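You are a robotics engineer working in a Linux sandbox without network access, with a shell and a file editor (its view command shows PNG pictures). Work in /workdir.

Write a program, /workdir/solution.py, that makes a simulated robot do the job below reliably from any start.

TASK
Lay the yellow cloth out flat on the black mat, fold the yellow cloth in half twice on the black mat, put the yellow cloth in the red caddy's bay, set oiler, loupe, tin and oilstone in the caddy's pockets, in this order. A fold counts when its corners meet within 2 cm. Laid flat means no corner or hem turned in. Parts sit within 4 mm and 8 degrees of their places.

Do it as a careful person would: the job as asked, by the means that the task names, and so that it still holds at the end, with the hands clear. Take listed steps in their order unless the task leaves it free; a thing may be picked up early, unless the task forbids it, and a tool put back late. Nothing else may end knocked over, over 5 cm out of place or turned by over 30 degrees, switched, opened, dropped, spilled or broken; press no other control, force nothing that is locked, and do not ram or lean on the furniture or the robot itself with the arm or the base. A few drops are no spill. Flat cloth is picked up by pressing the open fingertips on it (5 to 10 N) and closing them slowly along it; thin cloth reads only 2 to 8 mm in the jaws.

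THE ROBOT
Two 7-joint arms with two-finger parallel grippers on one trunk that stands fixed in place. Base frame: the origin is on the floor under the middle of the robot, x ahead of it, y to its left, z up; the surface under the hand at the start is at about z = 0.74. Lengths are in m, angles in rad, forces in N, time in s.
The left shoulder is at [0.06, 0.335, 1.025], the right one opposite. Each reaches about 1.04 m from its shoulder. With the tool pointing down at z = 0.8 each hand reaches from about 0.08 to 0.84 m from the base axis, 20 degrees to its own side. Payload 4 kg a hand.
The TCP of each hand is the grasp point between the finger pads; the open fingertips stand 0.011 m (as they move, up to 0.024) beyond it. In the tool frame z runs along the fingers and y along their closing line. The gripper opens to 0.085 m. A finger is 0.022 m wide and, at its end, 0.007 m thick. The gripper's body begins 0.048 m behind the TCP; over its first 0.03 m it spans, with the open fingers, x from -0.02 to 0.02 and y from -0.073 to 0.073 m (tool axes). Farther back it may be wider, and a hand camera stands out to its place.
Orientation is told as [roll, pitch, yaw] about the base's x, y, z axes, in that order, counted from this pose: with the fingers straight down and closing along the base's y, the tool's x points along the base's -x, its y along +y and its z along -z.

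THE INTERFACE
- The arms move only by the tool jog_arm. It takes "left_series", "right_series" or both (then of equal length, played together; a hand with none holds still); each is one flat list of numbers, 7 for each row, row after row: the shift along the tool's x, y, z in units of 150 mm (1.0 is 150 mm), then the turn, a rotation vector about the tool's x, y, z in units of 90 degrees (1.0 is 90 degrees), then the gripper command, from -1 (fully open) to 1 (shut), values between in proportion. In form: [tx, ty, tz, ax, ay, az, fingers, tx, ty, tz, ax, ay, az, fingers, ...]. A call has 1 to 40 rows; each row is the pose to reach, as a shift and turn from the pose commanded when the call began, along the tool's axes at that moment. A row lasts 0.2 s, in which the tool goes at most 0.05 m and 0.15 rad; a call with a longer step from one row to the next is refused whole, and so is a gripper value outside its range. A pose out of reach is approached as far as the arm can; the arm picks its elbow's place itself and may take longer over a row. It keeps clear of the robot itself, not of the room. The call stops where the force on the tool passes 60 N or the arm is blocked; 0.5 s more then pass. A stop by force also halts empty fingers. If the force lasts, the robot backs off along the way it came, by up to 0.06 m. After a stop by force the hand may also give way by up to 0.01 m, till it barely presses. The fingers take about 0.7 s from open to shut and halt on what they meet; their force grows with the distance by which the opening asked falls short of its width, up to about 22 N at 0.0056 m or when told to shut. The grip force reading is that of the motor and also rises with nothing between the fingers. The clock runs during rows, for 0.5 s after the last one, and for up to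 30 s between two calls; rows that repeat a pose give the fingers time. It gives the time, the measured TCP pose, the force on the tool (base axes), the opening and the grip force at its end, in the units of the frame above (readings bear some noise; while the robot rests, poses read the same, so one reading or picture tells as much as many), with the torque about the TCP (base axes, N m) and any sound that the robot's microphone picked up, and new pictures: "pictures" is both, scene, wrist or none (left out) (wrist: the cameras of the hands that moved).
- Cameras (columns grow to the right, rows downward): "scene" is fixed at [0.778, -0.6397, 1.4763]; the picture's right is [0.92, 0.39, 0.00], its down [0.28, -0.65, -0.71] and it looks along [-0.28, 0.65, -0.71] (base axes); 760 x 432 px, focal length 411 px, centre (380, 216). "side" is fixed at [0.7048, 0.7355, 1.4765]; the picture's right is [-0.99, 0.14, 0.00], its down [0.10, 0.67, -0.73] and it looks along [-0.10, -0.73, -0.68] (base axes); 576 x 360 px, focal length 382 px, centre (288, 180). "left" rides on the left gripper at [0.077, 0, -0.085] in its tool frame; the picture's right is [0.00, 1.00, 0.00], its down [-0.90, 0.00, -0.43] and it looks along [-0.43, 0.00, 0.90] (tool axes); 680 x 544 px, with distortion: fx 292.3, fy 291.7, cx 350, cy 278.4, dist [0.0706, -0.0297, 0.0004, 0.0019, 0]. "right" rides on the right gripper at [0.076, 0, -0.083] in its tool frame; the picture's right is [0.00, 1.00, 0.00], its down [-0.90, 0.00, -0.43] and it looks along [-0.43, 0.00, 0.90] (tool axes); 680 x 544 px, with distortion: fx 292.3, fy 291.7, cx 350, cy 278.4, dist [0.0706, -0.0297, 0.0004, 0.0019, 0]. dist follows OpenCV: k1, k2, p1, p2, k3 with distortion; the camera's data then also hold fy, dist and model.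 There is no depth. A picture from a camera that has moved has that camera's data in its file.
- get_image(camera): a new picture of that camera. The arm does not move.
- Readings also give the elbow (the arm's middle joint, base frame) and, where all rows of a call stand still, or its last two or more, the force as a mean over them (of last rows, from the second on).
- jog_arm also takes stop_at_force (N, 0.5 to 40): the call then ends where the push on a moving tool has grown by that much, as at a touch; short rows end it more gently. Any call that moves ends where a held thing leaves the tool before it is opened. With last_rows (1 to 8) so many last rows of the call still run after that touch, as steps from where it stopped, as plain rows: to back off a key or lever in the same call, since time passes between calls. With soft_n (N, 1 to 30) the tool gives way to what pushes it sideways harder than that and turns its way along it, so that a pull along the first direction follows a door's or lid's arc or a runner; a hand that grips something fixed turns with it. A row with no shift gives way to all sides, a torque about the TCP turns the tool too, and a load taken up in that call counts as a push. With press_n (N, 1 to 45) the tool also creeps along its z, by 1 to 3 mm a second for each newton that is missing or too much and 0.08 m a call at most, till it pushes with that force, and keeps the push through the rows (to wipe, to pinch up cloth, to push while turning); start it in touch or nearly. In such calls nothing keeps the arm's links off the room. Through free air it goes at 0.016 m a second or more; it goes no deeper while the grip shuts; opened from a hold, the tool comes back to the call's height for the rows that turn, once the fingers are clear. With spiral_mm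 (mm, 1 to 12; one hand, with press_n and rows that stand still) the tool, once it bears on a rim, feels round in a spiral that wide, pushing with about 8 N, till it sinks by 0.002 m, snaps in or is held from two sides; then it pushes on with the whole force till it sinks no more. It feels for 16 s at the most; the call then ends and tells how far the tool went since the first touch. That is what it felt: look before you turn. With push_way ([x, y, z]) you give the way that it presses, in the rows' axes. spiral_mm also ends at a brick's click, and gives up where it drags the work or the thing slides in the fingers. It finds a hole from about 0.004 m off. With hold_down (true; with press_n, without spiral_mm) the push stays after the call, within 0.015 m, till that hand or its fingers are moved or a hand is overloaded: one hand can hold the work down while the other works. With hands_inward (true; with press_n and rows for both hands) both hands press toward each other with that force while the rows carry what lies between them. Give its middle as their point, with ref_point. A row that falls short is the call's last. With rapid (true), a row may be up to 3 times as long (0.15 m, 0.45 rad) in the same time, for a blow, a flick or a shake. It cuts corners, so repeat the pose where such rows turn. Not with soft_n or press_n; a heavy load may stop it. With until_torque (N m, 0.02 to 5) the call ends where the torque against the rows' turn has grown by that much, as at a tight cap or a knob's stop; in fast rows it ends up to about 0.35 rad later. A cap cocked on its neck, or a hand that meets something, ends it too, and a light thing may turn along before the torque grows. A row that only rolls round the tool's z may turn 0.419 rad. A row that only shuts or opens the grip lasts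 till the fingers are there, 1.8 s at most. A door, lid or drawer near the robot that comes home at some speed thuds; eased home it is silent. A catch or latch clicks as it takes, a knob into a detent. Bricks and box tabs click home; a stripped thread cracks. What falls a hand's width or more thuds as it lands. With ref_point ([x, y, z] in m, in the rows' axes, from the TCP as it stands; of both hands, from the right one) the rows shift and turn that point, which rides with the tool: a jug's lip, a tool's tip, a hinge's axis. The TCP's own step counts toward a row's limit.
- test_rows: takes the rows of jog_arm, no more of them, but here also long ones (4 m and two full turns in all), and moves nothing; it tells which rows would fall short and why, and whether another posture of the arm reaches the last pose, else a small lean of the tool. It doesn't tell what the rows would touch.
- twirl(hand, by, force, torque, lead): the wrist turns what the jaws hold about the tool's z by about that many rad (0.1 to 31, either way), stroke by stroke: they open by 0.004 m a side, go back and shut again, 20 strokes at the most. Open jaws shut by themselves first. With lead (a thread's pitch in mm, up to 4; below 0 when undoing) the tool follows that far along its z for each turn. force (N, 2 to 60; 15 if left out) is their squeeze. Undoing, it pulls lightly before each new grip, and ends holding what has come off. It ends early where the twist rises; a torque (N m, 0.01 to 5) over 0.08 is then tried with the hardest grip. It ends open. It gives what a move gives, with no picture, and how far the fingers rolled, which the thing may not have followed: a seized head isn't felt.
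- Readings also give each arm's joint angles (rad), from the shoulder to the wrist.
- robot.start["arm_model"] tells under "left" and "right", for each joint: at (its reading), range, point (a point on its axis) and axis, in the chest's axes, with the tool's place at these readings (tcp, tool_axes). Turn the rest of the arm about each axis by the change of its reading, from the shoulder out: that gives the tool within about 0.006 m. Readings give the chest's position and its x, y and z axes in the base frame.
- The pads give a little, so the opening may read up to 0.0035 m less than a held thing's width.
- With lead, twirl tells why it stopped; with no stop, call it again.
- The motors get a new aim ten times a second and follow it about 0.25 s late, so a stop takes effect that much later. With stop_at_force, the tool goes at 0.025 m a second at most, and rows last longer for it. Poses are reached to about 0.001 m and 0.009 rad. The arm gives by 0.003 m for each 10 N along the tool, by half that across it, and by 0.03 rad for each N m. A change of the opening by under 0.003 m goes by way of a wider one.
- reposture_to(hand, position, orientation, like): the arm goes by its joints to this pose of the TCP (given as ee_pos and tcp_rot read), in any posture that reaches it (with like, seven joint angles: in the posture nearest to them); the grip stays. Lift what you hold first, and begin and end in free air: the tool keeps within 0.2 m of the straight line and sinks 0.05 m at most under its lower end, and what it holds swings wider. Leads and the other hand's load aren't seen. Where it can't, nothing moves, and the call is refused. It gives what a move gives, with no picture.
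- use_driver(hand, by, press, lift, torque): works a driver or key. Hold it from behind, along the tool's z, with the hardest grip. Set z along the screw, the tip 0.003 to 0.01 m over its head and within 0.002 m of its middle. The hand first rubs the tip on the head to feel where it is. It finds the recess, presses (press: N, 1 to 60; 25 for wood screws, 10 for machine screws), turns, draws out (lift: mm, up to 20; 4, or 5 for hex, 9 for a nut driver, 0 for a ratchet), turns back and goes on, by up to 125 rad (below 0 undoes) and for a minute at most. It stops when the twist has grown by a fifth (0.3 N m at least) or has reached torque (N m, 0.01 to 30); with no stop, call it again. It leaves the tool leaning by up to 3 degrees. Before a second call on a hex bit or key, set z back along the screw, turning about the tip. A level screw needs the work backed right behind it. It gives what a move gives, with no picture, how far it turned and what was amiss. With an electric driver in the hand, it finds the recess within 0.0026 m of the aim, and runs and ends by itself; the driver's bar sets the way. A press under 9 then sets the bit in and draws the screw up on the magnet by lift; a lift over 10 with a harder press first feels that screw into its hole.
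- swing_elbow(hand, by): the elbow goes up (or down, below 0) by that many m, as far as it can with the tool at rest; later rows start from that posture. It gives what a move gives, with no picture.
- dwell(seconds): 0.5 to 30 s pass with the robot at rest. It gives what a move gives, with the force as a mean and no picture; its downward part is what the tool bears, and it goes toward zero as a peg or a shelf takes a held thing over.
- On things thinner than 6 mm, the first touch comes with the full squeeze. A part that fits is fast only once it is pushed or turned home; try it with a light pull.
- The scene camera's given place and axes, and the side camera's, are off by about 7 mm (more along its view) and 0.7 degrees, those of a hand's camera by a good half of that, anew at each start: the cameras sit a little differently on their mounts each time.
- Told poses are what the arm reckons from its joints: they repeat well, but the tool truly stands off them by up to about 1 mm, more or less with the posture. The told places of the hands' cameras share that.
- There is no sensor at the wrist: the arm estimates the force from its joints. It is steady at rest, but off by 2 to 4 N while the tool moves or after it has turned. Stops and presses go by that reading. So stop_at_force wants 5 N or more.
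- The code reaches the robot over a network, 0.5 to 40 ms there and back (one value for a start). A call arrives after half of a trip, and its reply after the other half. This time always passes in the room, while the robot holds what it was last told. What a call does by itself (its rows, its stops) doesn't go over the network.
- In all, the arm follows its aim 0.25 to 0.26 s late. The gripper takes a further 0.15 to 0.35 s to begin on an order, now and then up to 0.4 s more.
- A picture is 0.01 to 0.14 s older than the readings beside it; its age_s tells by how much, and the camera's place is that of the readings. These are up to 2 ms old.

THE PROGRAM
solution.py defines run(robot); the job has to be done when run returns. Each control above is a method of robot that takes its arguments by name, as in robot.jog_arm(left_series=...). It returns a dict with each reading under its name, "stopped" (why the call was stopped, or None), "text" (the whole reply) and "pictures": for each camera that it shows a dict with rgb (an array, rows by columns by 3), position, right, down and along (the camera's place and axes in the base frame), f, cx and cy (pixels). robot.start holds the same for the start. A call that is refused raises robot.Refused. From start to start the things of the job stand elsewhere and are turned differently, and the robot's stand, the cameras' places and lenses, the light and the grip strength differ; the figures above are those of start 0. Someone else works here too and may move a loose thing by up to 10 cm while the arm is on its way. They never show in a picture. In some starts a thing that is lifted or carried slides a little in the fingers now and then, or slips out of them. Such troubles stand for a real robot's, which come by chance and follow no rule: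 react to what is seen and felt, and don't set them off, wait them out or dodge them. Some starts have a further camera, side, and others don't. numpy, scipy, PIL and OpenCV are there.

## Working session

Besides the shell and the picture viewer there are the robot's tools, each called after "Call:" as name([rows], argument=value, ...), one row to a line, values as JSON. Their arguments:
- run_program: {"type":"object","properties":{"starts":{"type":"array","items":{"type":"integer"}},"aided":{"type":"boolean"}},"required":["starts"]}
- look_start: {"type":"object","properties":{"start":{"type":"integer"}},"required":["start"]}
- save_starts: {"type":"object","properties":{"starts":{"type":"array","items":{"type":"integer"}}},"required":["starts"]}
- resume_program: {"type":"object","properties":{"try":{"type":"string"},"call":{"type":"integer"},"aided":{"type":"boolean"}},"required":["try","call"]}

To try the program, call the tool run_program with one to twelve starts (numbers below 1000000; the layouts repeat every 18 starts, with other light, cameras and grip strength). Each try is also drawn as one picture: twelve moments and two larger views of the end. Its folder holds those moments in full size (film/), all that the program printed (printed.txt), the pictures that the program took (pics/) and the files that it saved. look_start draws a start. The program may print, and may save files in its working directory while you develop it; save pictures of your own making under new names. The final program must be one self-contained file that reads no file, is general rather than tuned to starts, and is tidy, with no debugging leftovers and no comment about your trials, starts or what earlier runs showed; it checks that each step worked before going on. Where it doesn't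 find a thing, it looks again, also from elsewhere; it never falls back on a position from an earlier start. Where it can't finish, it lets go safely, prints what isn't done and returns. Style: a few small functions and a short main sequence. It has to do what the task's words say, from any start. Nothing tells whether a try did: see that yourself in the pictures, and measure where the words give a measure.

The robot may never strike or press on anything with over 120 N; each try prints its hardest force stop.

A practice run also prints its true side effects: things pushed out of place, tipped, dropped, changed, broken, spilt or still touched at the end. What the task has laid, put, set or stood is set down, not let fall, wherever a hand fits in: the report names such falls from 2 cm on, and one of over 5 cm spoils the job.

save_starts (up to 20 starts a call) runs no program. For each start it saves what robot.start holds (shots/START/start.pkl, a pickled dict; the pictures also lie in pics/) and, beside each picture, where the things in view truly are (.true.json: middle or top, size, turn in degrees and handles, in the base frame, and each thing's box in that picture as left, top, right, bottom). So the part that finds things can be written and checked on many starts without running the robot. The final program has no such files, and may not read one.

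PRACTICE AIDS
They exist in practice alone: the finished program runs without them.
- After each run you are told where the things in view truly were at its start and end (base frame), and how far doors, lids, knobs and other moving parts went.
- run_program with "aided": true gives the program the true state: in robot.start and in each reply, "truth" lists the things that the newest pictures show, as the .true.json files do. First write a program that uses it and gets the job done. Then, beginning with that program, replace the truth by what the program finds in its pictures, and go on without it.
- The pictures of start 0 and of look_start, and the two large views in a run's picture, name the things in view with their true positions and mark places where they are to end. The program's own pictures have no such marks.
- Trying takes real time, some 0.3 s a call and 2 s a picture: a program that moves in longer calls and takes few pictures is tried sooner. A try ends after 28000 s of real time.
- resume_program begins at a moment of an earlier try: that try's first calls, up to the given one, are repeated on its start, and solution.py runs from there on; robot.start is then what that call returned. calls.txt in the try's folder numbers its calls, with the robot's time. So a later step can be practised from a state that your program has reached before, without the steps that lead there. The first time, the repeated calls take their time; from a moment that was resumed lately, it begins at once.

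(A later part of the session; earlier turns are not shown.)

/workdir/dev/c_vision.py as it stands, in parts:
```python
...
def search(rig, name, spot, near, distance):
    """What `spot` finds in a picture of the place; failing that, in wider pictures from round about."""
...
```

Call:
run_program(starts=[36,38,40,41,42,44,47,48,49,50,51,52], aided=true)

```text
start 36: the program ran to its end; ended at 762 s after 295 calls; force stops 0; side effects: wiper is still touched; picture: runs/108_start36/film.png
truly, at the start (base frame, m): yellow cloth middle [0.372, -0.053, 0.759], its own corners [[0.306, -0.125, 0.741], [0.327, -0.022, 0.741], [0.391, 0.085, 0.741], [0.299, -0.117, 0.743]], 28% lying open; black mat top [0.72, 0.195, 0.743], turned -90.0 degrees; red caddy's bay top [0.782, -0.16, 0.744], turned -90.0 degrees; black loupe middle [0.501, -0.154, 0.76], turned -86.0 degrees; small oiler middle [0.541, -0.287, 0.799], turned -167.0 degrees; marking blue tin middle [0.41, -0.278, 0.756], turned -1.0 degrees; orange oilstone middle [0.432, -0.073, 0.752], turned -144.0 degrees; blue lead middle [0.612, -0.425, 0.746]; red caddy middle [0.75, -0.16, 0.755], turned -90.0 degrees; blue plug middle [0.732, -0.383, 0.751], turned -90.0 degrees
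truly, at the end (base frame, m): yellow cloth middle [0.747, 0.156, 0.748], its own corners [[0.639, 0.014, 0.76], [0.612, 0.276, 0.753], [0.825, 0.292, 0.744], [0.829, 0.039, 0.747]], 76% lying open; black mat top [0.72, 0.195, 0.743], turned -90.0 degrees; red caddy's bay top [0.782, -0.16, 0.744], turned -90.0 degrees; black loupe middle [0.501, -0.154, 0.76], turned -86.0 degrees; small oiler middle [0.541, -0.287, 0.799], turned -167.0 degrees; marking blue tin middle [0.41, -0.278, 0.756], turned -1.0 degrees; orange oilstone middle [0.432, -0.073, 0.752], turned -144.0 degrees; red caddy middle [0.75, -0.16, 0.755], turned -90.0 degrees; blue plug middle [0.732, -0.383, 0.751], turned -90.0 degrees
truly, parts that move: door lever turns from 0 (shut) to 40 (open) degrees: -0 at the start, -0 to -0 on the way, -0 at the end

start 38: the program ran to its end; ended at 606 s after 245 calls; force stops 0; side effects: none; picture: runs/108_start38/film.png
truly, at the start (base frame, m): yellow cloth middle [0.334, -0.142, 0.759], its own corners [[0.244, -0.186, 0.741], [0.286, -0.104, 0.741], [0.374, -0.102, 0.798], [0.284, -0.217, 0.747]], 23% lying open; black mat top [0.67, 0.145, 0.743], turned -90.0 degrees; red caddy's bay top [0.732, -0.21, 0.744], turned -90.0 degrees; black loupe middle [0.393, -0.063, 0.76], turned 61.0 degrees; small oiler middle [0.48, -0.301, 0.799], turned 100.0 degrees; marking blue tin middle [0.507, -0.151, 0.756], turned 82.0 degrees; orange oilstone middle [0.417, -0.225, 0.752], turned -25.0 degrees; red caddy middle [0.7, -0.21, 0.755], turned -90.0 degrees
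truly, at the end (base frame, m): yellow cloth middle [0.738, -0.206, 0.748], its own corners [[0.674, -0.134, 0.755], [0.678, -0.131, 0.751], [0.677, -0.131, 0.75], [0.682, -0.133, 0.747]], 27% lying open; black mat top [0.67, 0.145, 0.743], turned -90.0 degrees; red caddy's bay top [0.732, -0.21, 0.744], turned -90.0 degrees; black loupe middle [0.393, -0.063, 0.76], turned 61.0 degrees; small oiler middle [0.48, -0.301, 0.799], turned 100.0 degrees; marking blue tin middle [0.507, -0.151, 0.756], turned 82.0 degrees; orange oilstone middle [0.417, -0.225, 0.752], turned -25.0 degrees; red caddy middle [0.7, -0.21, 0.755], turned -90.0 degrees; blue plug middle [0.682, -0.433, 0.751], turned -90.0 degrees
truly, parts that move: door lever turns from 0 (shut) to 40 (open) degrees: -0 at the start, -0 to -0 on the way, -0 at the end

start 40: the program ran to its end; ended at 763 s after 332 calls; force stops 0; side effects: wiper is still touched; picture: runs/108_start40/film.png
truly, at the start (base frame, m): yellow cloth middle [0.44, -0.102, 0.763], its own corners [[0.375, -0.172, 0.746], [0.403, -0.075, 0.741], [0.476, -0.055, 0.747], [0.424, -0.202, 0.749]], 20% lying open; black mat top [0.72, 0.195, 0.743], turned -90.0 degrees; red caddy's bay top [0.782, -0.16, 0.744], turned -90.0 degrees; black loupe middle [0.497, -0.034, 0.76], turned -74.0 degrees; small oiler middle [0.387, -0.301, 0.799], turned -36.0 degrees; marking blue tin middle [0.549, -0.114, 0.756], turned 63.0 degrees; orange oilstone middle [0.384, -0.004, 0.752], turned -59.0 degrees; red caddy middle [0.75, -0.16, 0.755], turned -90.0 degrees; blue lead middle [0.612, -0.425, 0.746]; blue plug middle [0.732, -0.383, 0.751], turned -90.0 degrees; blue plug middle [0.732, -0.467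, 0.751], turned -90.0 degrees; yellow lead middle [0.612, -0.575, 0.746]
truly, at the end (base frame, m): yellow cloth middle [0.665, 0.172, 0.747], its own corners [[0.54, 0.302, 0.744], [0.539, 0.037, 0.746], [0.683, 0.056, 0.748], [0.761, 0.287, 0.769]], 78% lying open; black mat top [0.72, 0.195, 0.743], turned -90.0 degrees; red caddy's bay top [0.782, -0.16, 0.744], turned -90.0 degrees; black loupe middle [0.497, -0.034, 0.76], turned -74.0 degrees; small oiler middle [0.387, -0.301, 0.799], turned -36.0 degrees; marking blue tin middle [0.549, -0.114, 0.756], turned 63.0 degrees; orange oilstone middle [0.384, -0.004, 0.752], turned -59.0 degrees; red caddy middle [0.75, -0.16, 0.755], turned -90.0 degrees
truly, parts that move: door lever turns from 0 (shut) to 40 (open) degrees: -0 at the start, -0 to -0 on the way, -0 at the end

start 41: the program ran to its end; ended at 761 s after 319 calls; force stops 0; side effects: wiper is still touched; picture: runs/108_start41/film.png
truly, at the start (base frame, m): yellow cloth middle [0.45, -0.132, 0.758], its own corners [[0.361, -0.167, 0.741], [0.409, -0.091, 0.741], [0.519, -0.039, 0.743], [0.396, -0.17, 0.742]], 24% lying open; black mat top [0.72, 0.195, 0.743], turned -90.0 degrees; red caddy's bay top [0.782, -0.16, 0.744], turned -90.0 degrees; black loupe middle [0.476, -0.024, 0.76], turned 109.0 degrees; small oiler middle [0.556, -0.087, 0.799], turned 7.0 degrees; marking blue tin middle [0.432, -0.285, 0.756], turned 38.0 degrees; orange oilstone middle [0.699, -0.329, 0.752], turned -23.0 degrees; blue lead middle [0.612, -0.425, 0.746]; red caddy middle [0.75, -0.16, 0.755], turned -90.0 degrees; blue plug middle [0.732, -0.383, 0.751], turned -90.0 degrees
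truly, at the end (base frame, m): yellow cloth middle [0.689, 0.17, 0.748], its own corners [[0.832, 0.296, 0.75], [0.82, 0.057, 0.757], [0.544, 0.054, 0.753], [0.538, 0.274, 0.744]], 86% lying open; black mat top [0.72, 0.195, 0.743], turned -90.0 degrees; red caddy's bay top [0.782, -0.16, 0.744], turned -90.0 degrees; black loupe middle [0.476, -0.024, 0.76], turned 109.0 degrees; small oiler middle [0.556, -0.087, 0.799], turned 7.0 degrees; marking blue tin middle [0.432, -0.285, 0.756], turned 38.0 degrees; orange oilstone middle [0.699, -0.329, 0.752], turned -23.0 degrees; red caddy middle [0.75, -0.16, 0.755], turned -90.0 degrees
truly, parts that move: door lever turns from 0 (shut) to 40 (open) degrees: -0 at the start, -0 to -0 on the way, -0 at the end

start 42: the program ran to its end; ended at 761 s after 286 calls; force stops 0; side effects: none; picture: runs/108_start42/film.png
truly, at the start (base frame, m): yellow cloth middle [0.417, -0.085, 0.758], its own corners [[0.355, -0.151, 0.741], [0.395, -0.045, 0.741], [0.444, -0.044, 0.78], [0.365, -0.158, 0.743]], 23% lying open; black mat top [0.72, 0.245, 0.743], turned -90.0 degrees; red caddy's bay top [0.782, -0.11, 0.744], turned -90.0 degrees; black loupe middle [0.451, 0.103, 0.76], turned -88.0 degrees; small oiler middle [0.48, -0.075, 0.799], turned 11.0 degrees; marking blue tin middle [0.571, -0.212, 0.756], turned -98.0 degrees; orange oilstone middle [0.567, -0.019, 0.752], turned -36.0 degrees; red caddy middle [0.75, -0.11, 0.755], turned -90.0 degrees; blue lead middle [0.612, -0.375, 0.746]
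truly, at the end (base frame, m): yellow cloth middle [0.682, 0.242, 0.754], its own corners [[0.554, 0.12, 0.747], [0.584, 0.316, 0.747], [0.795, 0.355, 0.744], [0.755, 0.133, 0.753]], 63% lying open; black mat top [0.72, 0.245, 0.743], turned -90.0 degrees; red caddy's bay top [0.782, -0.11, 0.744], turned -90.0 degrees; black loupe middle [0.451, 0.103, 0.76], turned -88.0 degrees; small oiler middle [0.48, -0.075, 0.799], turned 11.0 degrees; marking blue tin middle [0.571, -0.212, 0.756], turned -98.0 degrees; orange oilstone middle [0.567, -0.019, 0.752], turned -36.0 degrees; red caddy middle [0.75, -0.11, 0.755], turned -90.0 degrees; door lever middle [1.072, 0.661, 1.021], turned to -0.0 degrees (shut 0.0, open 40.0)
truly, parts that move: door lever turns from 0 (shut) to 40 (open) degrees: -0 at the start, -0 to -0 on the way, -0 at the end

start 44: the program ran to its end; ended at 564 s after 225 calls; force stops 0; side effects: none; picture: runs/108_start44/film.png
truly, at the start (base frame, m): yellow cloth middle [0.43, -0.202, 0.757], its own corners [[0.357, -0.255, 0.74], [0.36, -0.185, 0.741], [0.487, -0.177, 0.741], [0.448, -0.279, 0.756]], 28% lying open; black mat top [0.67, 0.045, 0.743], turned -90.0 degrees; red caddy's bay top [0.732, -0.31, 0.744], turned -90.0 degrees; black loupe middle [0.504, -0.301, 0.76], turned -127.0 degrees; small oiler middle [0.506, -0.379, 0.799], turned 106.0 degrees; marking blue tin middle [0.339, -0.17, 0.757], turned -19.0 degrees; orange oilstone middle [0.347, -0.284, 0.753], turned 60.0 degrees; blue lead middle [0.562, -0.575, 0.746]; blue plug middle [0.682, -0.533, 0.751], turned -90.0 degrees; red caddy middle [0.7, -0.31, 0.755], turned -90.0 degrees; blue plug middle [0.682, -0.617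, 0.751], turned -90.0 degrees; yellow lead middle [0.562, -0.725, 0.746]; yellow plug middle [0.682, -0.683, 0.751], turned -90.0 degrees
truly, at the end (base frame, m): yellow cloth middle [0.734, -0.309, 0.748], its own corners [[0.666, -0.255, 0.754], [0.672, -0.229, 0.745], [0.664, -0.229, 0.75], [0.673, -0.251, 0.75]], 29% lying open; black mat top [0.67, 0.045, 0.743], turned -90.0 degrees; red caddy's bay top [0.732, -0.31, 0.744], turned -90.0 degrees; black loupe middle [0.504, -0.301, 0.76], turned -127.0 degrees; small oiler middle [0.506, -0.379, 0.799], turned 106.0 degrees; marking blue tin middle [0.341, -0.167, 0.756], turned -9.0 degrees; orange oilstone middle [0.347, -0.284, 0.752], turned 60.0 degrees; red caddy middle [0.7, -0.31, 0.755], turned -90.0 degrees; blue plug middle [0.682, -0.533, 0.751], turned -90.0 degrees
truly, parts that move: door lever turns from 0 (shut) to 40 (open) degrees: -0 at the start, -0 to -0 on the way, -0 at the end

start 47: the program ran to its end; ended at 760 s after 298 calls; force stops 0; side effects: none; picture: runs/108_start47/film.png
truly, at the start (base frame, m): yellow cloth middle [0.393, -0.125, 0.758], its own corners [[0.315, -0.175, 0.741], [0.37, -0.07, 0.741], [0.437, -0.071, 0.75], [0.369, -0.164, 0.742]], 23% lying open; black mat top [0.72, 0.195, 0.743], turned -90.0 degrees; red caddy's bay top [0.782, -0.16, 0.744], turned -90.0 degrees; black loupe middle [0.536, -0.071, 0.76], turned -142.0 degrees; small oiler middle [0.52, -0.268, 0.799], turned 79.0 degrees; marking blue tin middle [0.63, -0.327, 0.756], turned -1.0 degrees; orange oilstone middle [0.556, -0.188, 0.752], turned 179.0 degrees; red caddy middle [0.75, -0.16, 0.755], turned -90.0 degrees; blue lead middle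 [0.612, -0.425, 0.746]; blue plug middle [0.732, -0.383, 0.751], turned -90.0 degrees; blue plug middle [0.732, -0.467, 0.751], turned -90.0 degrees
truly, at the end (base frame, m): yellow cloth middle [0.749, 0.166, 0.745], its own corners [[0.605, 0.026, 0.744], [0.606, 0.29, 0.758], [0.898, 0.303, 0.744], [0.888, 0.038, 0.762]], 96% lying open; black mat top [0.72, 0.195, 0.743], turned -90.0 degrees; red caddy's bay top [0.782, -0.16, 0.744], turned -90.0 degrees; black loupe middle [0.536, -0.071, 0.76], turned -142.0 degrees; small oiler middle [0.52, -0.268, 0.799], turned 79.0 degrees; marking blue tin middle [0.63, -0.327, 0.756], turned -1.0 degrees; orange oilstone middle [0.556, -0.188, 0.752], turned 179.0 degrees; red caddy middle [0.75, -0.16, 0.755], turned -90.0 degrees; blue lead middle [0.612, -0.425, 0.746]; blue plug middle [0.732, -0.383, 0.751], turned -90.0 degrees
truly, parts that move: door lever turns from 0 (shut) to 40 (open) degrees: -0 at the start, -0 to -0 on the way, -0 at the end

start 48: the program ran to its end; ended at 496 s after 222 calls; force stops 0; side effects: none; picture: runs/108_start48/film.png
truly, at the start (base frame, m): yellow cloth middle [0.378, -0.676, 0.765], its own corners [[0.318, -0.703, 0.741], [0.355, -0.626, 0.741], [0.404, -0.618, 0.784], [0.318, -0.728, 0.743]], 22% lying open; black mat top [0.67, -0.355, 0.743], turned -90.0 degrees; red caddy's bay top [0.732, -0.71, 0.744], turned -90.0 degrees; black loupe middle [0.39, -0.595, 0.76], turned -40.0 degrees; small oiler middle [0.386, -0.829, 0.799], turned 84.0 degrees; marking blue tin middle [0.505, -0.611, 0.756], turned 117.0 degrees; orange oilstone middle [0.421, -0.703, 0.752], turned -179.0 degrees; red caddy middle [0.7, -0.71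, 0.755], turned -90.0 degrees
truly, at the end (base frame, m): yellow cloth middle [0.738, -0.419, 0.751], its own corners [[0.718, -0.364, 0.754], [0.596, -0.394, 0.746], [0.704, -0.311, 0.745], [0.807, -0.359, 0.754]], 38% lying open; black mat top [0.67, -0.355, 0.743], turned -90.0 degrees; red caddy's bay top [0.732, -0.71, 0.744], turned -90.0 degrees; black loupe middle [0.39, -0.594, 0.76], turned -40.0 degrees; small oiler middle [0.386, -0.829, 0.799], turned 84.0 degrees; marking blue tin middle [0.505, -0.611, 0.756], turned 117.0 degrees; orange oilstone middle [0.421, -0.703, 0.752], turned -179.0 degrees; red caddy middle [0.7, -0.71, 0.755], turned -90.0 degrees
truly, parts that move: door lever turns from 0 (shut) to 40 (open) degrees: -0 at the start, -0 to -0 on the way, -0 at the end

start 49: the program ran to its end; ended at 762 s after 315 calls; force stops 0; side effects: none; picture: runs/108_start49/film.png
truly, at the start (base frame, m): yellow cloth middle [0.314, -0.14, 0.76], its own corners [[0.217, -0.176, 0.741], [0.268, -0.093, 0.741], [0.365, -0.067, 0.741], [0.307, -0.218, 0.762]], 23% lying open; black mat top [0.67, 0.145, 0.743], turned -90.0 degrees; red caddy's bay top [0.732, -0.21, 0.744], turned -90.0 degrees; black loupe middle [0.513, -0.33, 0.76], turned -19.0 degrees; small oiler middle [0.484, -0.193, 0.799], turned 30.0 degrees; marking blue tin middle [0.355, -0.02, 0.756], turned -70.0 degrees; orange oilstone middle [0.417, -0.31, 0.752], turned -154.0 degrees; red caddy middle [0.7, -0.21, 0.755], turned -90.0 degrees; blue lead middle [0.562, -0.475, 0.746]; blue plug middle [0.682, -0.433, 0.751], turned -90.0 degrees; blue plug middle [0.682, -0.517, 0.751], turned -90.0 degrees
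truly, at the end (base frame, m): yellow cloth middle [0.703, 0.155, 0.749], its own corners [[0.775, 0.222, 0.747], [0.771, 0.218, 0.746], [0.765, 0.221, 0.752], [0.766, 0.216, 0.751]], 26% lying open; black mat top [0.67, 0.145, 0.743], turned -90.0 degrees; red caddy's bay top [0.732, -0.21, 0.744], turned -90.0 degrees; black loupe middle [0.513, -0.33, 0.76], turned -19.0 degrees; small oiler middle [0.484, -0.193, 0.799], turned 30.0 degrees; marking blue tin middle [0.355, -0.02, 0.756], turned -70.0 degrees; orange oilstone middle [0.417, -0.31, 0.752], turned -154.0 degrees; red caddy middle [0.7, -0.21, 0.755], turned -90.0 degrees; blue plug middle [0.682, -0.433, 0.751], turned -90.0 degrees; blue lead middle [0.562, -0.475, 0.746]; blue plug middle [0.682, -0.517, 0.751], turned -90.0 degrees
truly, parts that move: door lever turns from 0 (shut) to 40 (open) degrees: -0 at the start, -0 to -0 on the way, -0 at the end

start 50: the program ran to its end; ended at 761 s after 318 calls; force stops 0; side effects: none; picture: runs/108_start50/film.png
truly, at the start (base frame, m): yellow cloth middle [0.397, -0.173, 0.759], its own corners [[0.308, -0.206, 0.741], [0.352, -0.119, 0.744], [0.445, -0.121, 0.744], [0.361, -0.208, 0.742]], 23% lying open; black mat top [0.72, 0.095, 0.743], turned -90.0 degrees; red caddy's bay top [0.782, -0.26, 0.744], turned -90.0 degrees; black loupe middle [0.442, -0.276, 0.76], turned 171.0 degrees; small oiler middle [0.568, -0.306, 0.799], turned 81.0 degrees; marking blue tin middle [0.44, -0.363, 0.756], turned -64.0 degrees; orange oilstone middle [0.524, -0.23, 0.752], turned -129.0 degrees; red caddy middle [0.75, -0.26, 0.755], turned -90.0 degrees; blue lead middle [0.612, -0.525, 0.746]
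truly, at the end (base frame, m): yellow cloth middle [0.673, 0.071, 0.745], its own corners [[0.536, -0.079, 0.744], [0.807, -0.07, 0.749], [0.808, 0.222, 0.748], [0.534, 0.215, 0.75]], 97% lying open; black mat top [0.72, 0.095, 0.743], turned -90.0 degrees; red caddy's bay top [0.782, -0.26, 0.744], turned -90.0 degrees; black loupe middle [0.442, -0.276, 0.76], turned 171.0 degrees; small oiler middle [0.568, -0.306, 0.799], turned 81.0 degrees; marking blue tin middle [0.44, -0.363, 0.756], turned -64.0 degrees; orange oilstone middle [0.524, -0.23, 0.752], turned -129.0 degrees; red caddy middle [0.75, -0.26, 0.755], turned -90.0 degrees
truly, parts that move: door lever turns from 0 (shut) to 40 (open) degrees: -0 at the start, -0 to -0 on the way, -0 at the end

start 51: the program ran to its end; ended at 760 s after 325 calls; force stops 0; side effects: wiper is still touched; picture: runs/108_start51/film.png
truly, at the start (base frame, m): yellow cloth middle [0.35, -0.057, 0.756], its own corners [[0.268, -0.088, 0.741], [0.335, -0.007, 0.741], [0.388, -0.027, 0.777], [0.31, -0.156, 0.742]], 25% lying open; black mat top [0.67, 0.195, 0.743], turned -90.0 degrees; red caddy's bay top [0.732, -0.16, 0.744], turned -90.0 degrees; black loupe middle [0.272, -0.116, 0.76], turned 148.0 degrees; small oiler middle [0.511, -0.274, 0.799], turned -48.0 degrees; marking blue tin middle [0.49, -0.125, 0.756], turned -164.0 degrees; orange oilstone middle [0.419, -0.019, 0.752], turned -60.0 degrees; red caddy middle [0.7, -0.16, 0.755], turned -90.0 degrees; blue lead middle [0.562, -0.425, 0.746]; blue plug middle [0.682, -0.383, 0.751], turned -90.0 degrees; blue plug middle [0.682, -0.467, 0.751], turned -90.0 degrees
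truly, at the end (base frame, m): yellow cloth middle [0.631, 0.179, 0.746], its own corners [[0.488, 0.037, 0.753], [0.498, 0.297, 0.765], [0.773, 0.317, 0.752], [0.781, 0.06, 0.753]], 95% lying open; black mat top [0.67, 0.195, 0.743], turned -90.0 degrees; red caddy's bay top [0.732, -0.16, 0.744], turned -90.0 degrees; black loupe middle [0.272, -0.116, 0.76], turned 148.0 degrees; small oiler middle [0.511, -0.274, 0.799], turned -48.0 degrees; marking blue tin middle [0.49, -0.125, 0.756], turned -164.0 degrees; orange oilstone middle [0.419, -0.019, 0.752], turned -60.0 degrees; red caddy middle [0.7, -0.16, 0.755], turned -90.0 degrees
truly, parts that move: door lever turns from 0 (shut) to 40 (open) degrees: -0 at the start, -0 to -0 on the way, -0 at the end

start 52: the program ran to its end; ended at 761 s after 305 calls; force stops 0; side effects: none; picture: runs/108_start52/film.png
truly, at the start (base frame, m): yellow cloth middle [0.395, -0.125, 0.76], its own corners [[0.307, -0.175, 0.741], [0.362, -0.078, 0.741], [0.443, -0.043, 0.792], [0.338, -0.154, 0.742]], 24% lying open; black mat top [0.72, 0.195, 0.743], turned -90.0 degrees; red caddy's bay top [0.782, -0.16, 0.744], turned -90.0 degrees; black loupe middle [0.515, -0.321, 0.76], turned -103.0 degrees; small oiler middle [0.483, -0.163, 0.799], turned -166.0 degrees; marking blue tin middle [0.451, -0.048, 0.756], turned 23.0 degrees; orange oilstone middle [0.55, -0.078, 0.752], turned -78.0 degrees; blue lead middle [0.612, -0.425, 0.746]; red caddy middle [0.75, -0.16, 0.755], turned -90.0 degrees; blue plug middle [0.732, -0.383, 0.751], turned -90.0 degrees; blue plug middle [0.732, -0.467, 0.751], turned -90.0 degrees
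truly, at the end (base frame, m): yellow cloth middle [0.79, 0.216, 0.758], its own corners [[0.695, 0.138, 0.746], [0.831, 0.279, 0.744], [0.74, 0.311, 0.759], [0.694, 0.148, 0.744]], 36% lying open; black mat top [0.72, 0.195, 0.743], turned -90.0 degrees; red caddy's bay top [0.782, -0.16, 0.744], turned -90.0 degrees; black loupe middle [0.515, -0.321, 0.76], turned -103.0 degrees; small oiler middle [0.483, -0.163, 0.799], turned -166.0 degrees; marking blue tin middle [0.451, -0.048, 0.756], turned 23.0 degrees; orange oilstone middle [0.55, -0.078, 0.752], turned -78.0 degrees; blue lead middle [0.612, -0.425, 0.746]; yellow lead middle [0.612, -0.575, 0.746]; blue plug middle [0.732, -0.383, 0.751], turned -90.0 degrees; blue plug middle [0.732, -0.467, 0.751], turned -90.0 degrees; door lever middle [1.072, 0.612, 1.021], turned to -0.0 degrees (shut 0.0, open 40.0); yellow plug middle [0.732, -0.533, 0.751], turned -90.0 degrees; red caddy middle [0.75, -0.16, 0.755], turned -90.0 degrees
truly, parts that move: door lever turns from 0 (shut) to 40 (open) degrees: -0 at the start, -0 to -0 on the way, -0 at the end
```

```bash
cd /workdir; python3 dev/sum.py 108 | cut -c1-420
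```

```text
start36 o28 f46 X miss#47 SLIP h47 miss#64 f48 o48 f43 f51 h70 d87 d98 fold1100@361 strip<13> end<36/36>@442 f27 X miss#183 f28 h34 h43 f48 h57 d80 d82 h89 X SLIP h87 TimeoutError: cap @762
start38 o23 h46 d80 d86 fold199@151 strip<11> UNWIND end<28/28>@237 o28 o23 f41 f41 h71 d81 w87 i98 w98 d97 fold1100@488 strip<8> UNWIND stow<8/10> end<8/11>@605 OK @605
start40 o20 f44 h50 d77 d96 i99 d99 d99 i98 fold198@254 strip<28> GIVEUP o26 h42 d75 d76 d82 h83 miss#192 d79 d77 d83 h82 miss#231 d77 d79 d84 h82 miss#270 d75 d77 d83 o82 h49 d74 TimeoutError: cap @762
start41 o24 f28 h41 d79 d95 w94 d91 w93 d88 i100 w100 d90 i100 h100 X SLIP h95 w87 d89 d91 h90 X SLIP o89 h41 d74 w97 w94 w95 h91 d80 d98 i98 fold198@741 TimeoutError: cap @760
start42 o23 f38 h62 d87 d98 i98 d98 w98 i96 h97 ~ SLIP f31 f51 ~ X SLIP o51 f33 h41 X h42 h62 X h63 h65 h59 o63 f43 h50 h63 TimeoutError: cap @761
start44 o28 f34 h55 h71 d78 d91 fold199@207 strip<16> GIVEUP o22 h39 f44 h62 d89 d98 fold1100@443 strip<7> UNWIND stow<14/17> end<27/28>@563 OK @563
start47 o23 f38 X SLIP f40 h38 h62 d71 d95 d97 fold1100@286 strip<15> end<17/20>@362 o25 o22 f42 h48 d75 d81 i99 d99 d98 fold199@582 strip<29> GIVEUP o23 h38 d87 d94 TimeoutError: cap @760
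start48 o22 X o23 o21 h45 h51 d77 d91 i96 d96 d94 fold199@283 strip<6> stow<33/33> stow<12/14> stow<14/15> end<18/18>@430 o27 f37 X Failure (caught) the arms would have met Traceback (most recent call l @495
start49 o23 f33 f33 o37 f40 h46 d79 d82 d92 w93 i97 fold198@324 strip<10> UNWIND stow<13/21> end<21/26>@439 OK o26 f49 h45 d80 d85 i96 w97 d97 fold198@631 strip<6> UNWIND stow<11/11> stow<11/12> TimeoutError: cap @762
start50 o23 f28 h45 ~ X h45 d80 d86 i98 d96 d92 fold1100@270 strip<5> UNWIND stow<14/18> end<6/11>@388 OK o26 f35 h40 d72 d75 d91 d98 fold199@554 strip<34> GIVEUP o24 f42 h47 d78 d82 fold197@750 TimeoutError: cap @761
start51 o25 f42 h33 d76 d88 fold197@185 strip<9> UNWIND stow<21/21> end<16/16>@296 OK o27 o20 h39 h46 X SLIP h48 h42 o40 h49 d75 d89 d90 d94 d98 i97 d97 d97 i97 h97 d98 w99 TimeoutError: cap @760
start52 o24 f32 X SLIP f32 h37 d79 d92 i98 fold196@240 strip<15> end<24/25>@314 f26 f31 f45 f40 h46 miss#189 h51 d81 d91 w94 d86 h91 miss#245 d93 d98 fold199@649 strip<19> UNWIND end<31/31>@730 o25 TimeoutError: cap @761
```

```bash
cd /workdir; cat dev/trace.py dev/folds.py; python3 dev/trace.py 108 | cut -c1-170; python3 dev/folds.py 108 160 12
```

```text
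import sys,glob,re,numpy as np
# trace.py RUN : corner tracks through each fold; order near-bottom near-top far-bottom far-top, mm from the mat's middle
for d in sorted(glob.glob(f'/workdir/runs/{sys.argv[1]}_start*'),key=lambda d:int(d.split('start')[1])):
    if sys.argv[2:] and d.split('start')[1] not in sys.argv[2:]: continue
    L=open(d+'/log.txt').read(); mat=np.r_[eval(re.search(r'^STATE (.*)$',L,re.M)[1])['mat'][:2],0]*1000; last=''
    f=lambda K:' '.join('%d,%d,%d'%tuple(np.round(k-mat)) for k in K)
    for l in L.split('\n'):
        w=l.split()
        if l.startswith('CLOTH') and w[1] in('fold1','strip','stow','end') and w[1]!=last:
            K=np.array(eval(re.search(r'\[\[.*?\]\]',l)[0]))*1000-[0,0,743]; last=w[1]
            if w[1]=='fold1': o=np.argsort(2*K[:,0]+K[:,1]*(1 if mat[1]>0 else -1)); print('==',d.split('_')[-1],w[-1])
            print(' ',w[1].ljust(5),f(K[o]))
        elif l.startswith(('HELD up','HELD over','HELD grip ','HELD stand')):
            T,K=[np.array(eval(x)) for x in re.findall(r'\[\[.*?\]\]',l)]; print(' ',w[1].ljust(5),f(K[o]),'| tips',f(T))
import sys,glob,pickle,cv2,numpy as np
# folds.py RUN W COLS [starts] : fold pictures
w,cols=int(sys.argv[2]),int(sys.argv[3]); ims=[]
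for d in sorted(glob.glob(f'/workdir/runs/{sys.argv[1]}_start*'),key=lambda d:int(d.split('start')[1])):
    s=d.split('start')[1]; last=None
    if sys.argv[4:] and s not in sys.argv[4:]: continue
    for f in sorted(glob.glob(d+'/d*.pkl')):
        tag=pickle.load(open(f,'rb'))['tag']
        if tag in('strip','stow','end') and tag!=last:
            i=cv2.resize(cv2.imread(f[:-3]+'jpg'),(w,w),interpolation=cv2.INTER_AREA); cv2.putText(i,s,(2,14),0,0.5,(0,255,0),1); ims.append(i)
        last=tag
while len(ims)%cols: ims.append(ims[0]*0)
cv2.imwrite('/tmp/m.png',np.vstack([np.hstack(ims[i:i+cols]) for i in range(0,len(ims),cols)]))
== start36 #150
  fold1 -181,-170,1 -177,118,15 93,-166,12 88,130,11
  strip -183,31,6 -181,25,15 96,24,2 85,30,15
  over  59,26,16 59,20,27 90,26,1 80,33,12 | tips 59,9,13 63,-97,19
  end   108,25,4 117,16,1 90,26,1 85,32,5
== start38 #73
  fold1 -184,-171,1 -178,123,6 90,-177,5 97,111,1
  strip -176,91,1 -184,89,7 100,65,1 92,72,1
  over  66,75,12 66,69,27 98,66,1 90,73,2 | tips 64,56,13 63,-52,16
  end   103,80,1 119,65,2 99,66,1 92,73,2
== start38 #204
  fold1 -183,-160,2 -178,112,6 113,-158,1 115,118,4
  strip -192,68,1 -185,71,8 106,76,3 108,82,6
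  over  74,83,20 75,80,22 101,79,2 100,86,5 | tips 74,60,13 83,-36,16
  stow  106,80,10 102,81,5 101,79,1 101,86,4
  end   2,-278,12 6,-275,8 10,-277,4 5,-275,7
== start40 #111
  fold1 -178,-158,8 -178,115,1 112,-156,1 113,118,1
  strip -190,19,1 -171,24,3 100,8,16 122,-9,3
== start41 #314
  fold1 -180,-160,10 -184,108,1 95,-156,14 111,115,8
== start44 #91
  fold1 -181,-160,5 -180,114,1 113,-158,1 114,112,1
  strip -187,104,1 -173,112,1 110,98,1 121,86,1
== start44 #182
  fold1 -182,-173,9 -181,120,12 85,-171,15 94,125,1
  strip -181,121,4 -176,119,16 97,111,1 98,118,5
  over  63,122,16 64,114,20 94,113,1 93,123,7 | tips 63,98,14 66,-10,16
  stow  84,119,13 86,110,9 95,113,1 94,122,5
  end   -4,-301,11 3,-297,7 2,-275,2 -6,-275,7
== start47 #119
  fold1 -182,-173,5 -183,122,5 93,-166,5 90,125,1
  strip -188,28,1 -178,39,7 89,16,1 95,19,1
  over  65,10,19 66,6,18 84,18,1 88,23,3 | tips 65,3,10 57,-115,17
  end   81,11,13 81,7,11 84,18,1 88,23,2
== start47 #237
  fold1 -184,-163,1 -183,110,5 110,-161,8 108,108,1
  strip -187,21,3 -199,27,11 110,15,1 90,36,1
== start48 #126
  fold1 -184,176,3 -181,-120,5 90,175,3 95,-118,2
  strip -183,-9,1 -185,-8,6 94,7,1 91,2,3
  over  63,4,19 65,11,26 87,5,1 84,0,5 | tips 64,128,19 62,20,13
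  stow  110,4,9 116,14,1 87,5,1 86,0,3
  end   146,-327,11 148,-309,8 156,-320,2 158,-321,9
== start49 #142
  fold1 -178,-160,13 -180,115,2 110,-170,5 114,102,2
  strip -178,80,1 -185,81,6 119,62,1 110,66,5
  over  81,66,10 84,62,19 117,63,1 107,67,4 | tips 83,48,12 83,-50,18
  stow  109,63,20 112,56,12 117,63,1 108,68,4
  end   -1,-295,17 11,-278,14 3,-274,2 -1,-283,5
== start49 #264
  fold1 -184,-161,1 -184,113,2 111,-156,1 113,114,1
  strip -192,68,4 -188,73,5 104,74,3 108,78,5
  over  76,78,20 77,72,21 101,74,3 105,78,5 | tips 75,58,11 81,-41,16
  stow  95,77,9 96,72,8 101,74,3 105,78,5
== start50 #121
  fold1 -183,-161,8 -185,114,1 110,-157,2 110,114,1
  strip -190,109,1 -187,113,4 104,108,1 107,110,2
  over  77,109,23 78,106,24 100,110,1 100,113,2 | tips 78,88,14 82,-10,19
  stow  113,108,12 109,107,7 99,110,1 100,114,2
  end   1,-278,12 6,-276,7 4,-280,2 2,-281,3
== start50 #238
  fold1 -184,-162,6 -184,111,1 110,-162,3 112,109,3
  strip -182,109,1 -200,99,1 114,94,1 95,122,1
== start50 #315
  fold1 -184,-173,1 -186,121,7 87,-164,6 88,128,5
== start51 #83
  fold1 -182,-163,3 -181,110,10 113,-162,1 111,108,2
  strip -182,27,1 -185,25,9 114,8,3 108,15,5
  over  80,16,17 81,10,24 108,11,5 102,17,6 | tips 79,-2,13 80,-103,16
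  stow  114,11,15 118,2,4 108,11,3 103,17,5
  end   -7,-285,17 0,-278,8 -8,-285,4 -12,-288,7
== start52 #113
  fold1 -181,-170,1 -171,124,3 89,-187,1 94,98,16
  strip -178,42,3 -183,42,4 99,12,3 84,15,17
  over  64,15,15 64,9,26 94,15,4 85,18,11 | tips 63,-1,13 57,-109,17
  end   89,12,13 99,-2,14 94,15,4 85,18,10
== start52 #267
  fold1 -183,-159,1 -184,111,8 113,-164,3 111,100,2
  strip -190,17,1 -194,-1,8 106,23,7 99,5,8
  over  75,14,16 74,-4,32 105,23,7 100,7,9 | tips 76,3,13 79,-94,18
  end   108,18,15 111,-6,8 105,24,6 100,10,7
```

View /tmp/m.png

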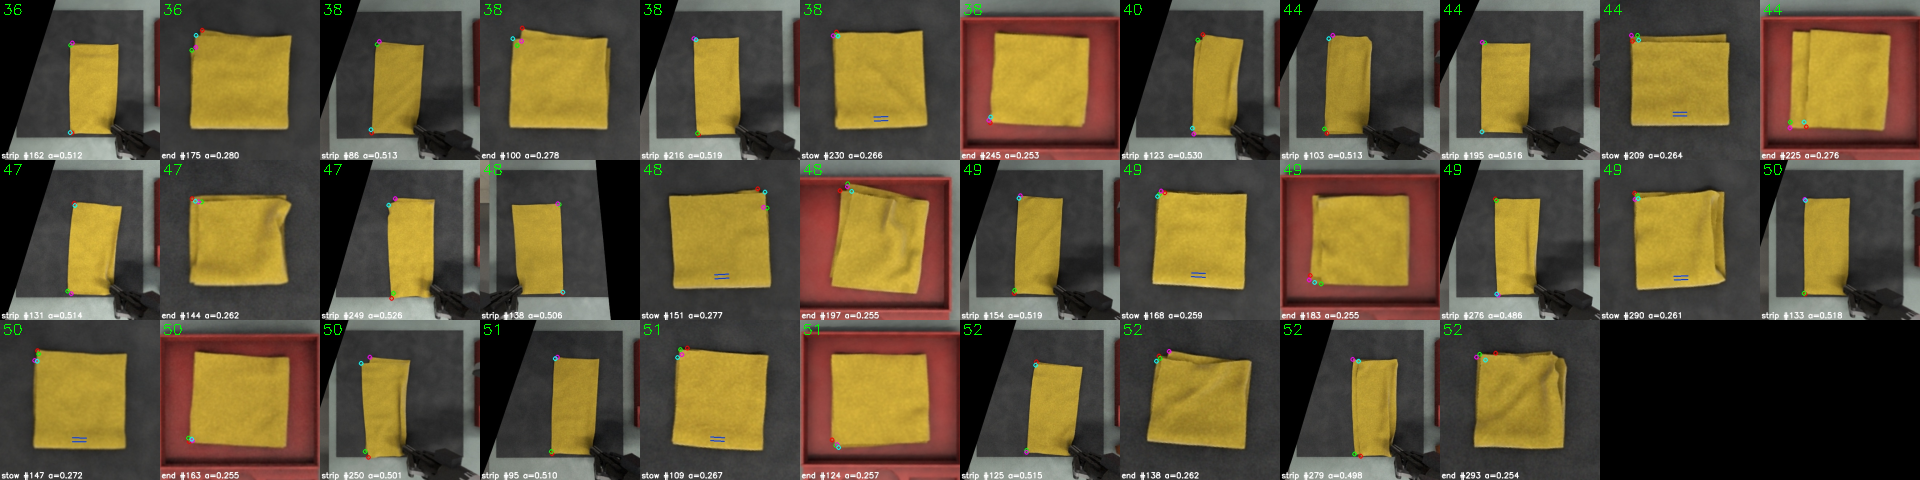

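```bash
cd /workdir; for i in $(seq 20 36); do echo -n "e$i: "; grep -ho '^def [a-z_0-9]*\|""".*"""' dev/e$i.py | grep -v "def run" | cut -c1-130 | tr '\n' ' '; echo; done; cat > dev/pin2.py <<'E'
import sys,glob,re,numpy as np
for r in sys.argv[1:]:
  for d in sorted(glob.glob(f'/workdir/runs/{r}_start*'),key=lambda d:int(d.split('start')[1])):
    L=open(d+'/log.txt').read().split('\n')
    for i,l in enumerate(L):
        if l.startswith('CLOTH fold1'):
            K=np.array(eval(re.search(r'\[\[.*?\]\]',l)[0]))*1000; sd=1 if K[:,1].mean()>-150 else -1; o=np.argsort(2*K[:,0]+sd*K[:,1]); K=K[o]; G=[]; P=None
            for m in L[i+1:i+30]:
                if 'press_n' in m: G=[]; P=[eval(x) for x in re.findall(r'\| . (\[.*?\])',m)]
                if m.startswith('  #'): G.append([round(float(g)*1e4) for g in re.findall(r'gap=([-\d.]+)',m)])
                if m.startswith('CLOTH'):
                    if m.startswith('CLOTH strip'):
                        S=(np.array(eval(re.search(r'\[\[.*?\]\]',m)[0]))*1000)[o]
                        nx=[x for x in L[i:i+32] if x.startswith('STRIP?')]
                        print(d[14:].replace('_start','s'),'W%d'%abs(K[1,1]-K[0,1]),G[0],G[1],G[3],'lean %.2f %.2f'%(P[0][4],P[1][4]),'top-bot near',((S[1]-S[0])[:2]*[1,sd]).astype(int),'far',((S[3]-S[2])[:2]*[1,sd]).astype(int),nx and nx[0][7:].replace('0.','.'))
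                    break
E
python3 dev/pin2.py 108 100 101 102
```

```text
e20: def second 
e21: def fold1_stations def first def second def third 
e22: 
e23: 
e24: def note def closeup 
e25: def note def end_pinches def snap def far_corners def rise 
e26: def halving_stations def note def snap def fold_once 
e27: 
e28: def end_pinches def dbg_note def rolled_over def lay_over 
e29: def stow 
e30: def fold_again 
e31: def snap def halve def stow def shut_along def pinch def shut_along def pinch 
e32: def snap def hang_c def push_in 
e33: def rel def shot def crease_pinches def shut_along 
e34: def rel def shot def crease_pinches def halving_stations def shut_along 
e35: def rel def shot def crease_pinches def halving_stations def shut_along 
e36: def note def halve def fold_over 
108s36 W288 [28, 25] [25, 25] [25, 25] lean 0.61 0.17 top-bot near [ 2 -6] far [-11   6] .512 [.281 .15  .274 .128] [.155 .285] .41
108s38 W294 [24, 24] [20, 24] [24, 20] lean 0.49 0.06 top-bot near [-8 -2] far [-8  7] .513 [.281 .142 .285 .131] [.153 .289] .99
108s38 W272 [32, 32] [28, 28] [28, 28] lean 0.45 0.12 top-bot near [7 3] far [2 6] .519 [.301 .14  .299 .116] [.305 .145] .09
108s40 W273 [24, 24] [24, 16] [16, 24] lean 0.65 0.22 top-bot near [19  5] far [ 22 -17] .53 [.301 .128 .314 .119] [.152 .317] 1.45
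108s44 W274 [23, 48] [23, 17] [17, 23] lean 0.21 0.25 top-bot near [14  8] far [ 11 -12] .513 [.301 .122 .296 .114] [.143 .312] 2.15
108s44 W293 [23, 23] [23, 23] [23, 23] lean 0.25 0.19 top-bot near [ 5 -2] far [1 7] .516 [.282 .15  .279 .129] [.154 .284] .12
108s47 W295 [24, 24] [19, 24] [24, 19] lean 0.61 0.17 top-bot near [10 11] far [6 3] .514 [.277 .149 .276 .133] [.155 .292] .24
108s47 W273 [17, 17] [17, 17] [17, 17] lean 0.65 0.24 top-bot near [-12   6] far [-20  21] .526 [.302 .141 .292 .128] [.147 .315] .54
108s48 W296 [48, 24] [20, 20] [20, 24] lean 0.58 0.41 top-bot near [-2 -1] far [-3  5] .506 [.279 .149 .281 .129] [.286 .155] .0
108s49 W275 [24, 24] [24, 24] [24, 19] lean 0.45 0.15 top-bot near [-7  1] far [-9  4] .519 [.304 .132 .307 .125] [.143 .31 ] .9
108s49 W274 [16, 27] [16, 27] [27, 16] lean 0.41 0.12 top-bot near [4 5] far [4 4] .486 [.297 .14  .3   .116] [.144 .305] .07
108s50 W275 [36, 24] [24, 24] [24, 24] lean 0.45 0.35 top-bot near [3 4] far [3 2] .518 [.305 .138 .296 .129] [.144 .308] .25
108s50 W273 [27, 24] [24, 20] [20, 24] lean 0.45 0.32 top-bot near [-18 -10] far [-19  28] .501 [.296 .15  .293 .111] [.154 .316] 1.21
108s51 W273 [20, 25] [20, 25] [25, 20] lean 0.53 0.08 top-bot near [-3 -2] far [-6  7] .51 [.301 .137 .298 .121] [.143 .306] .36
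108s52 W294 [23, 23] [23, 23] [23, 23] lean 0.69 0.19 top-bot near [-5  0] far [-15   3] .515 [.278 .146 .285 .135] [.155 .288] .53
108s52 W270 [49, 20] [23, 16] [16, 23] lean 0.64 0.25 top-bot near [ -4 -18] far [ -7 -18] .498 [.306 .136 .298 .115] [.145 .308] .48
100s0 W292 [29, 29] [24, 24] [24, 24] lean 0.63 0.19 top-bot near [3 4] far [15 17] .5 [.28  .148 .274 .13 ] [.152 .287] .1
100s1 W284 [35, 39] [23, 23] [23, 23] lean 0.31 0.11 top-bot near [3 3] far [3 7] .525 [.28  .151 .282 .131] [.156 .287] .37
100s2 W294 [20, 24] [20, 24] [24, 20] lean 0.45 0.07 top-bot near [ 5 10] far [3 9] .519 [.282 .15  .276 .137] [.155 .289] .26
100s3 W272 [24, 24] [24, 20] [20, 24] lean 0.46 0.35 top-bot near [ 8 12] far [7 3] .517 [.3   .14  .296 .126] [.145 .31 ] .22
100s5 W274 [49, 28] [21, 28] [28, 21] lean 0.62 0.25 top-bot near [-2 -1] far [-12  -6] .511 [.302 .136 .3   .123] [.144 .308] .24
100s6 W270 [21, 7] [21, 7] [7, 21] lean 0.63 0.18 top-bot near [ 6 17] far [-6 31] .539 [.302 .153 .292 .126] [.306 .157] .91
100s6 W289 [24, 28] [24, 28] [28, 21] lean 0.65 0.12 top-bot near [10  5] far [1 5] .527 [.282 .15  .28  .122] [.289 .156] .2
100s8 W294 [23, 23] [23, 23] [23, 23] lean 0.22 0.19 top-bot near [2 0] far [ 1 10] .514 [.281 .15  .279 .135] [.155 .284] .26
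100s9 W275 [20, 20] [20, 20] [20, 20] lean 0.43 0.33 top-bot near [4 6] far [0 6] .522 [.305 .139 .297 .127] [.146 .308] .09
100s10 W274 [24, 24] [24, 24] [24, 24] lean 0.36 0.41 top-bot near [3 9] far [ 5 18] .513 [.304 .138 .3   .131] [.144 .307] .23
101s0 W293 [43, 43] [24, 19] [19, 24] lean 0.64 0.19 top-bot near [10  5] far [25 14] .519 [.276 .145 .285 .125] [.155 .29 ] .61
101s4 W271 [28, 20] [20, 20] [20, 20] lean 0.65 0.25 top-bot near [4 5] far [6 6] .501 [.295 .142 .3   .123] [.145 .307] .28
101s4 W293 [24, 24] [24, 24] [24, 24] lean 0.65 0.19 top-bot near [ 5 10] far [7 5] .518 [.28  .151 .279 .135] [.155 .289] .22
101s7 W273 [29, 23] [29, 23] [23, 29] lean 0.45 0.12 top-bot near [-1  1] far [-14  -7] .517 [.306 .138 .303 .127] [.144 .309] .29
101s9 W291 [23, 23] [23, 20] [20, 23] lean 0.44 0.27 top-bot near [10 22] far [11 10] .514 [.281 .148 .279 .137] [.155 .292] .19
101s9 W295 [23, 23] [23, 23] [27, 20] lean 0.45 0.26 top-bot near [2 6] far [1 9] .518 [.285 .15  .277 .133] [.155 .289] .15
101s10 W291 [36, 24] [24, 24] [24, 24] lean 0.37 0.35 top-bot near [19  5] far [ 15 -23] .522 [.28  .152 .275 .131] [.159 .296] .29
101s10 W294 [28, 32] [24, 24] [24, 24] lean 0.40 0.35 top-bot near [-5 18] far [-6  8] .497 [.276 .144 .282 .13 ] [.154 .288] .66
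101s11 W294 [43, 40] [29, 29] [29, 29] lean 0.61 0.20 top-bot near [3 5] far [5 8] .518 [.283 .15  .278 .13 ] [.155 .289] .07
101s13 W286 [27, 24] [24, 24] [24, 24] lean 0.45 0.07 top-bot near [-16  11] far [-12   9] .514 [.282 .142 .284 .126] [.156 .289] .93
101s14 W270 [20, 26] [20, 23] [23, 20] lean 0.45 0.32 top-bot near [-4  1] far [-4  4] .514 [.304 .141 .301 .126] [.143 .309] .17
101s15 W291 [37, 33] [22, 30] [33, 22] lean 0.49 -0.00 top-bot near [-18  13] far [-8  3] .52 [.286 .147 .28  .134] [.29  .155] .31
101s16 W290 [27, 23] [23, 23] [23, 23] lean 0.65 0.17 top-bot near [1 3] far [-7  1] .516 [.283 .146 .281 .131] [.155 .288] .44
101s16 W287 [23, 23] [23, 23] [23, 23] lean 0.65 0.14 top-bot near [-2 16] far [-4  3] .502 [.284 .147 .274 .136] [.154 .288] .44
101s17 W295 [25, 27] [20, 25] [25, 20] lean 0.57 0.23 top-bot near [1 4] far [-3  5] .519 [.285 .148 .276 .138] [.155 .289] .21
102s0 W293 [24, 41] [24, 24] [24, 24] lean 0.65 0.19 top-bot near [-18  16] far [6 0] .492 [.267 .143 .274 .122] [.153 .282] .81
102s3 W293 [24, 24] [24, 20] [20, 24] lean 0.45 0.33 top-bot near [ 9 22] far [12  8] .503 [.277 .15  .279 .128] [.154 .292] .05
102s5 W295 [24, 24] [21, 24] [24, 24] lean 0.53 0.37 top-bot near [  7 -13] far [ 14 -19] .527 [.28  .147 .27  .131] [.288 .164] .71
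102s6 W290 [24, 18] [21, 18] [18, 21] lean 0.66 0.31 top-bot near [ 6 14] far [3 7] .516 [.277 .15  .276 .134] [.156 .286] .26
102s8 W291 [23, 20] [23, 20] [20, 23] lean 0.24 0.19 top-bot near [12  0] far [  6 -20] .519 [.281 .151 .278 .127] [.157 .288] .23
102s9 W275 [39, 27] [27, 27] [27, 27] lean 0.53 0.35 top-bot near [-3  2] far [0 5] .517 [.301 .141 .299 .124] [.145 .307] .2
102s16 W272 [23, 19] [19, 19] [19, 19] lean 0.60 0.41 top-bot near [-2  1] far [-13   9] .509 [.299 .13  .3   .126] [.145 .307] 1.15
```

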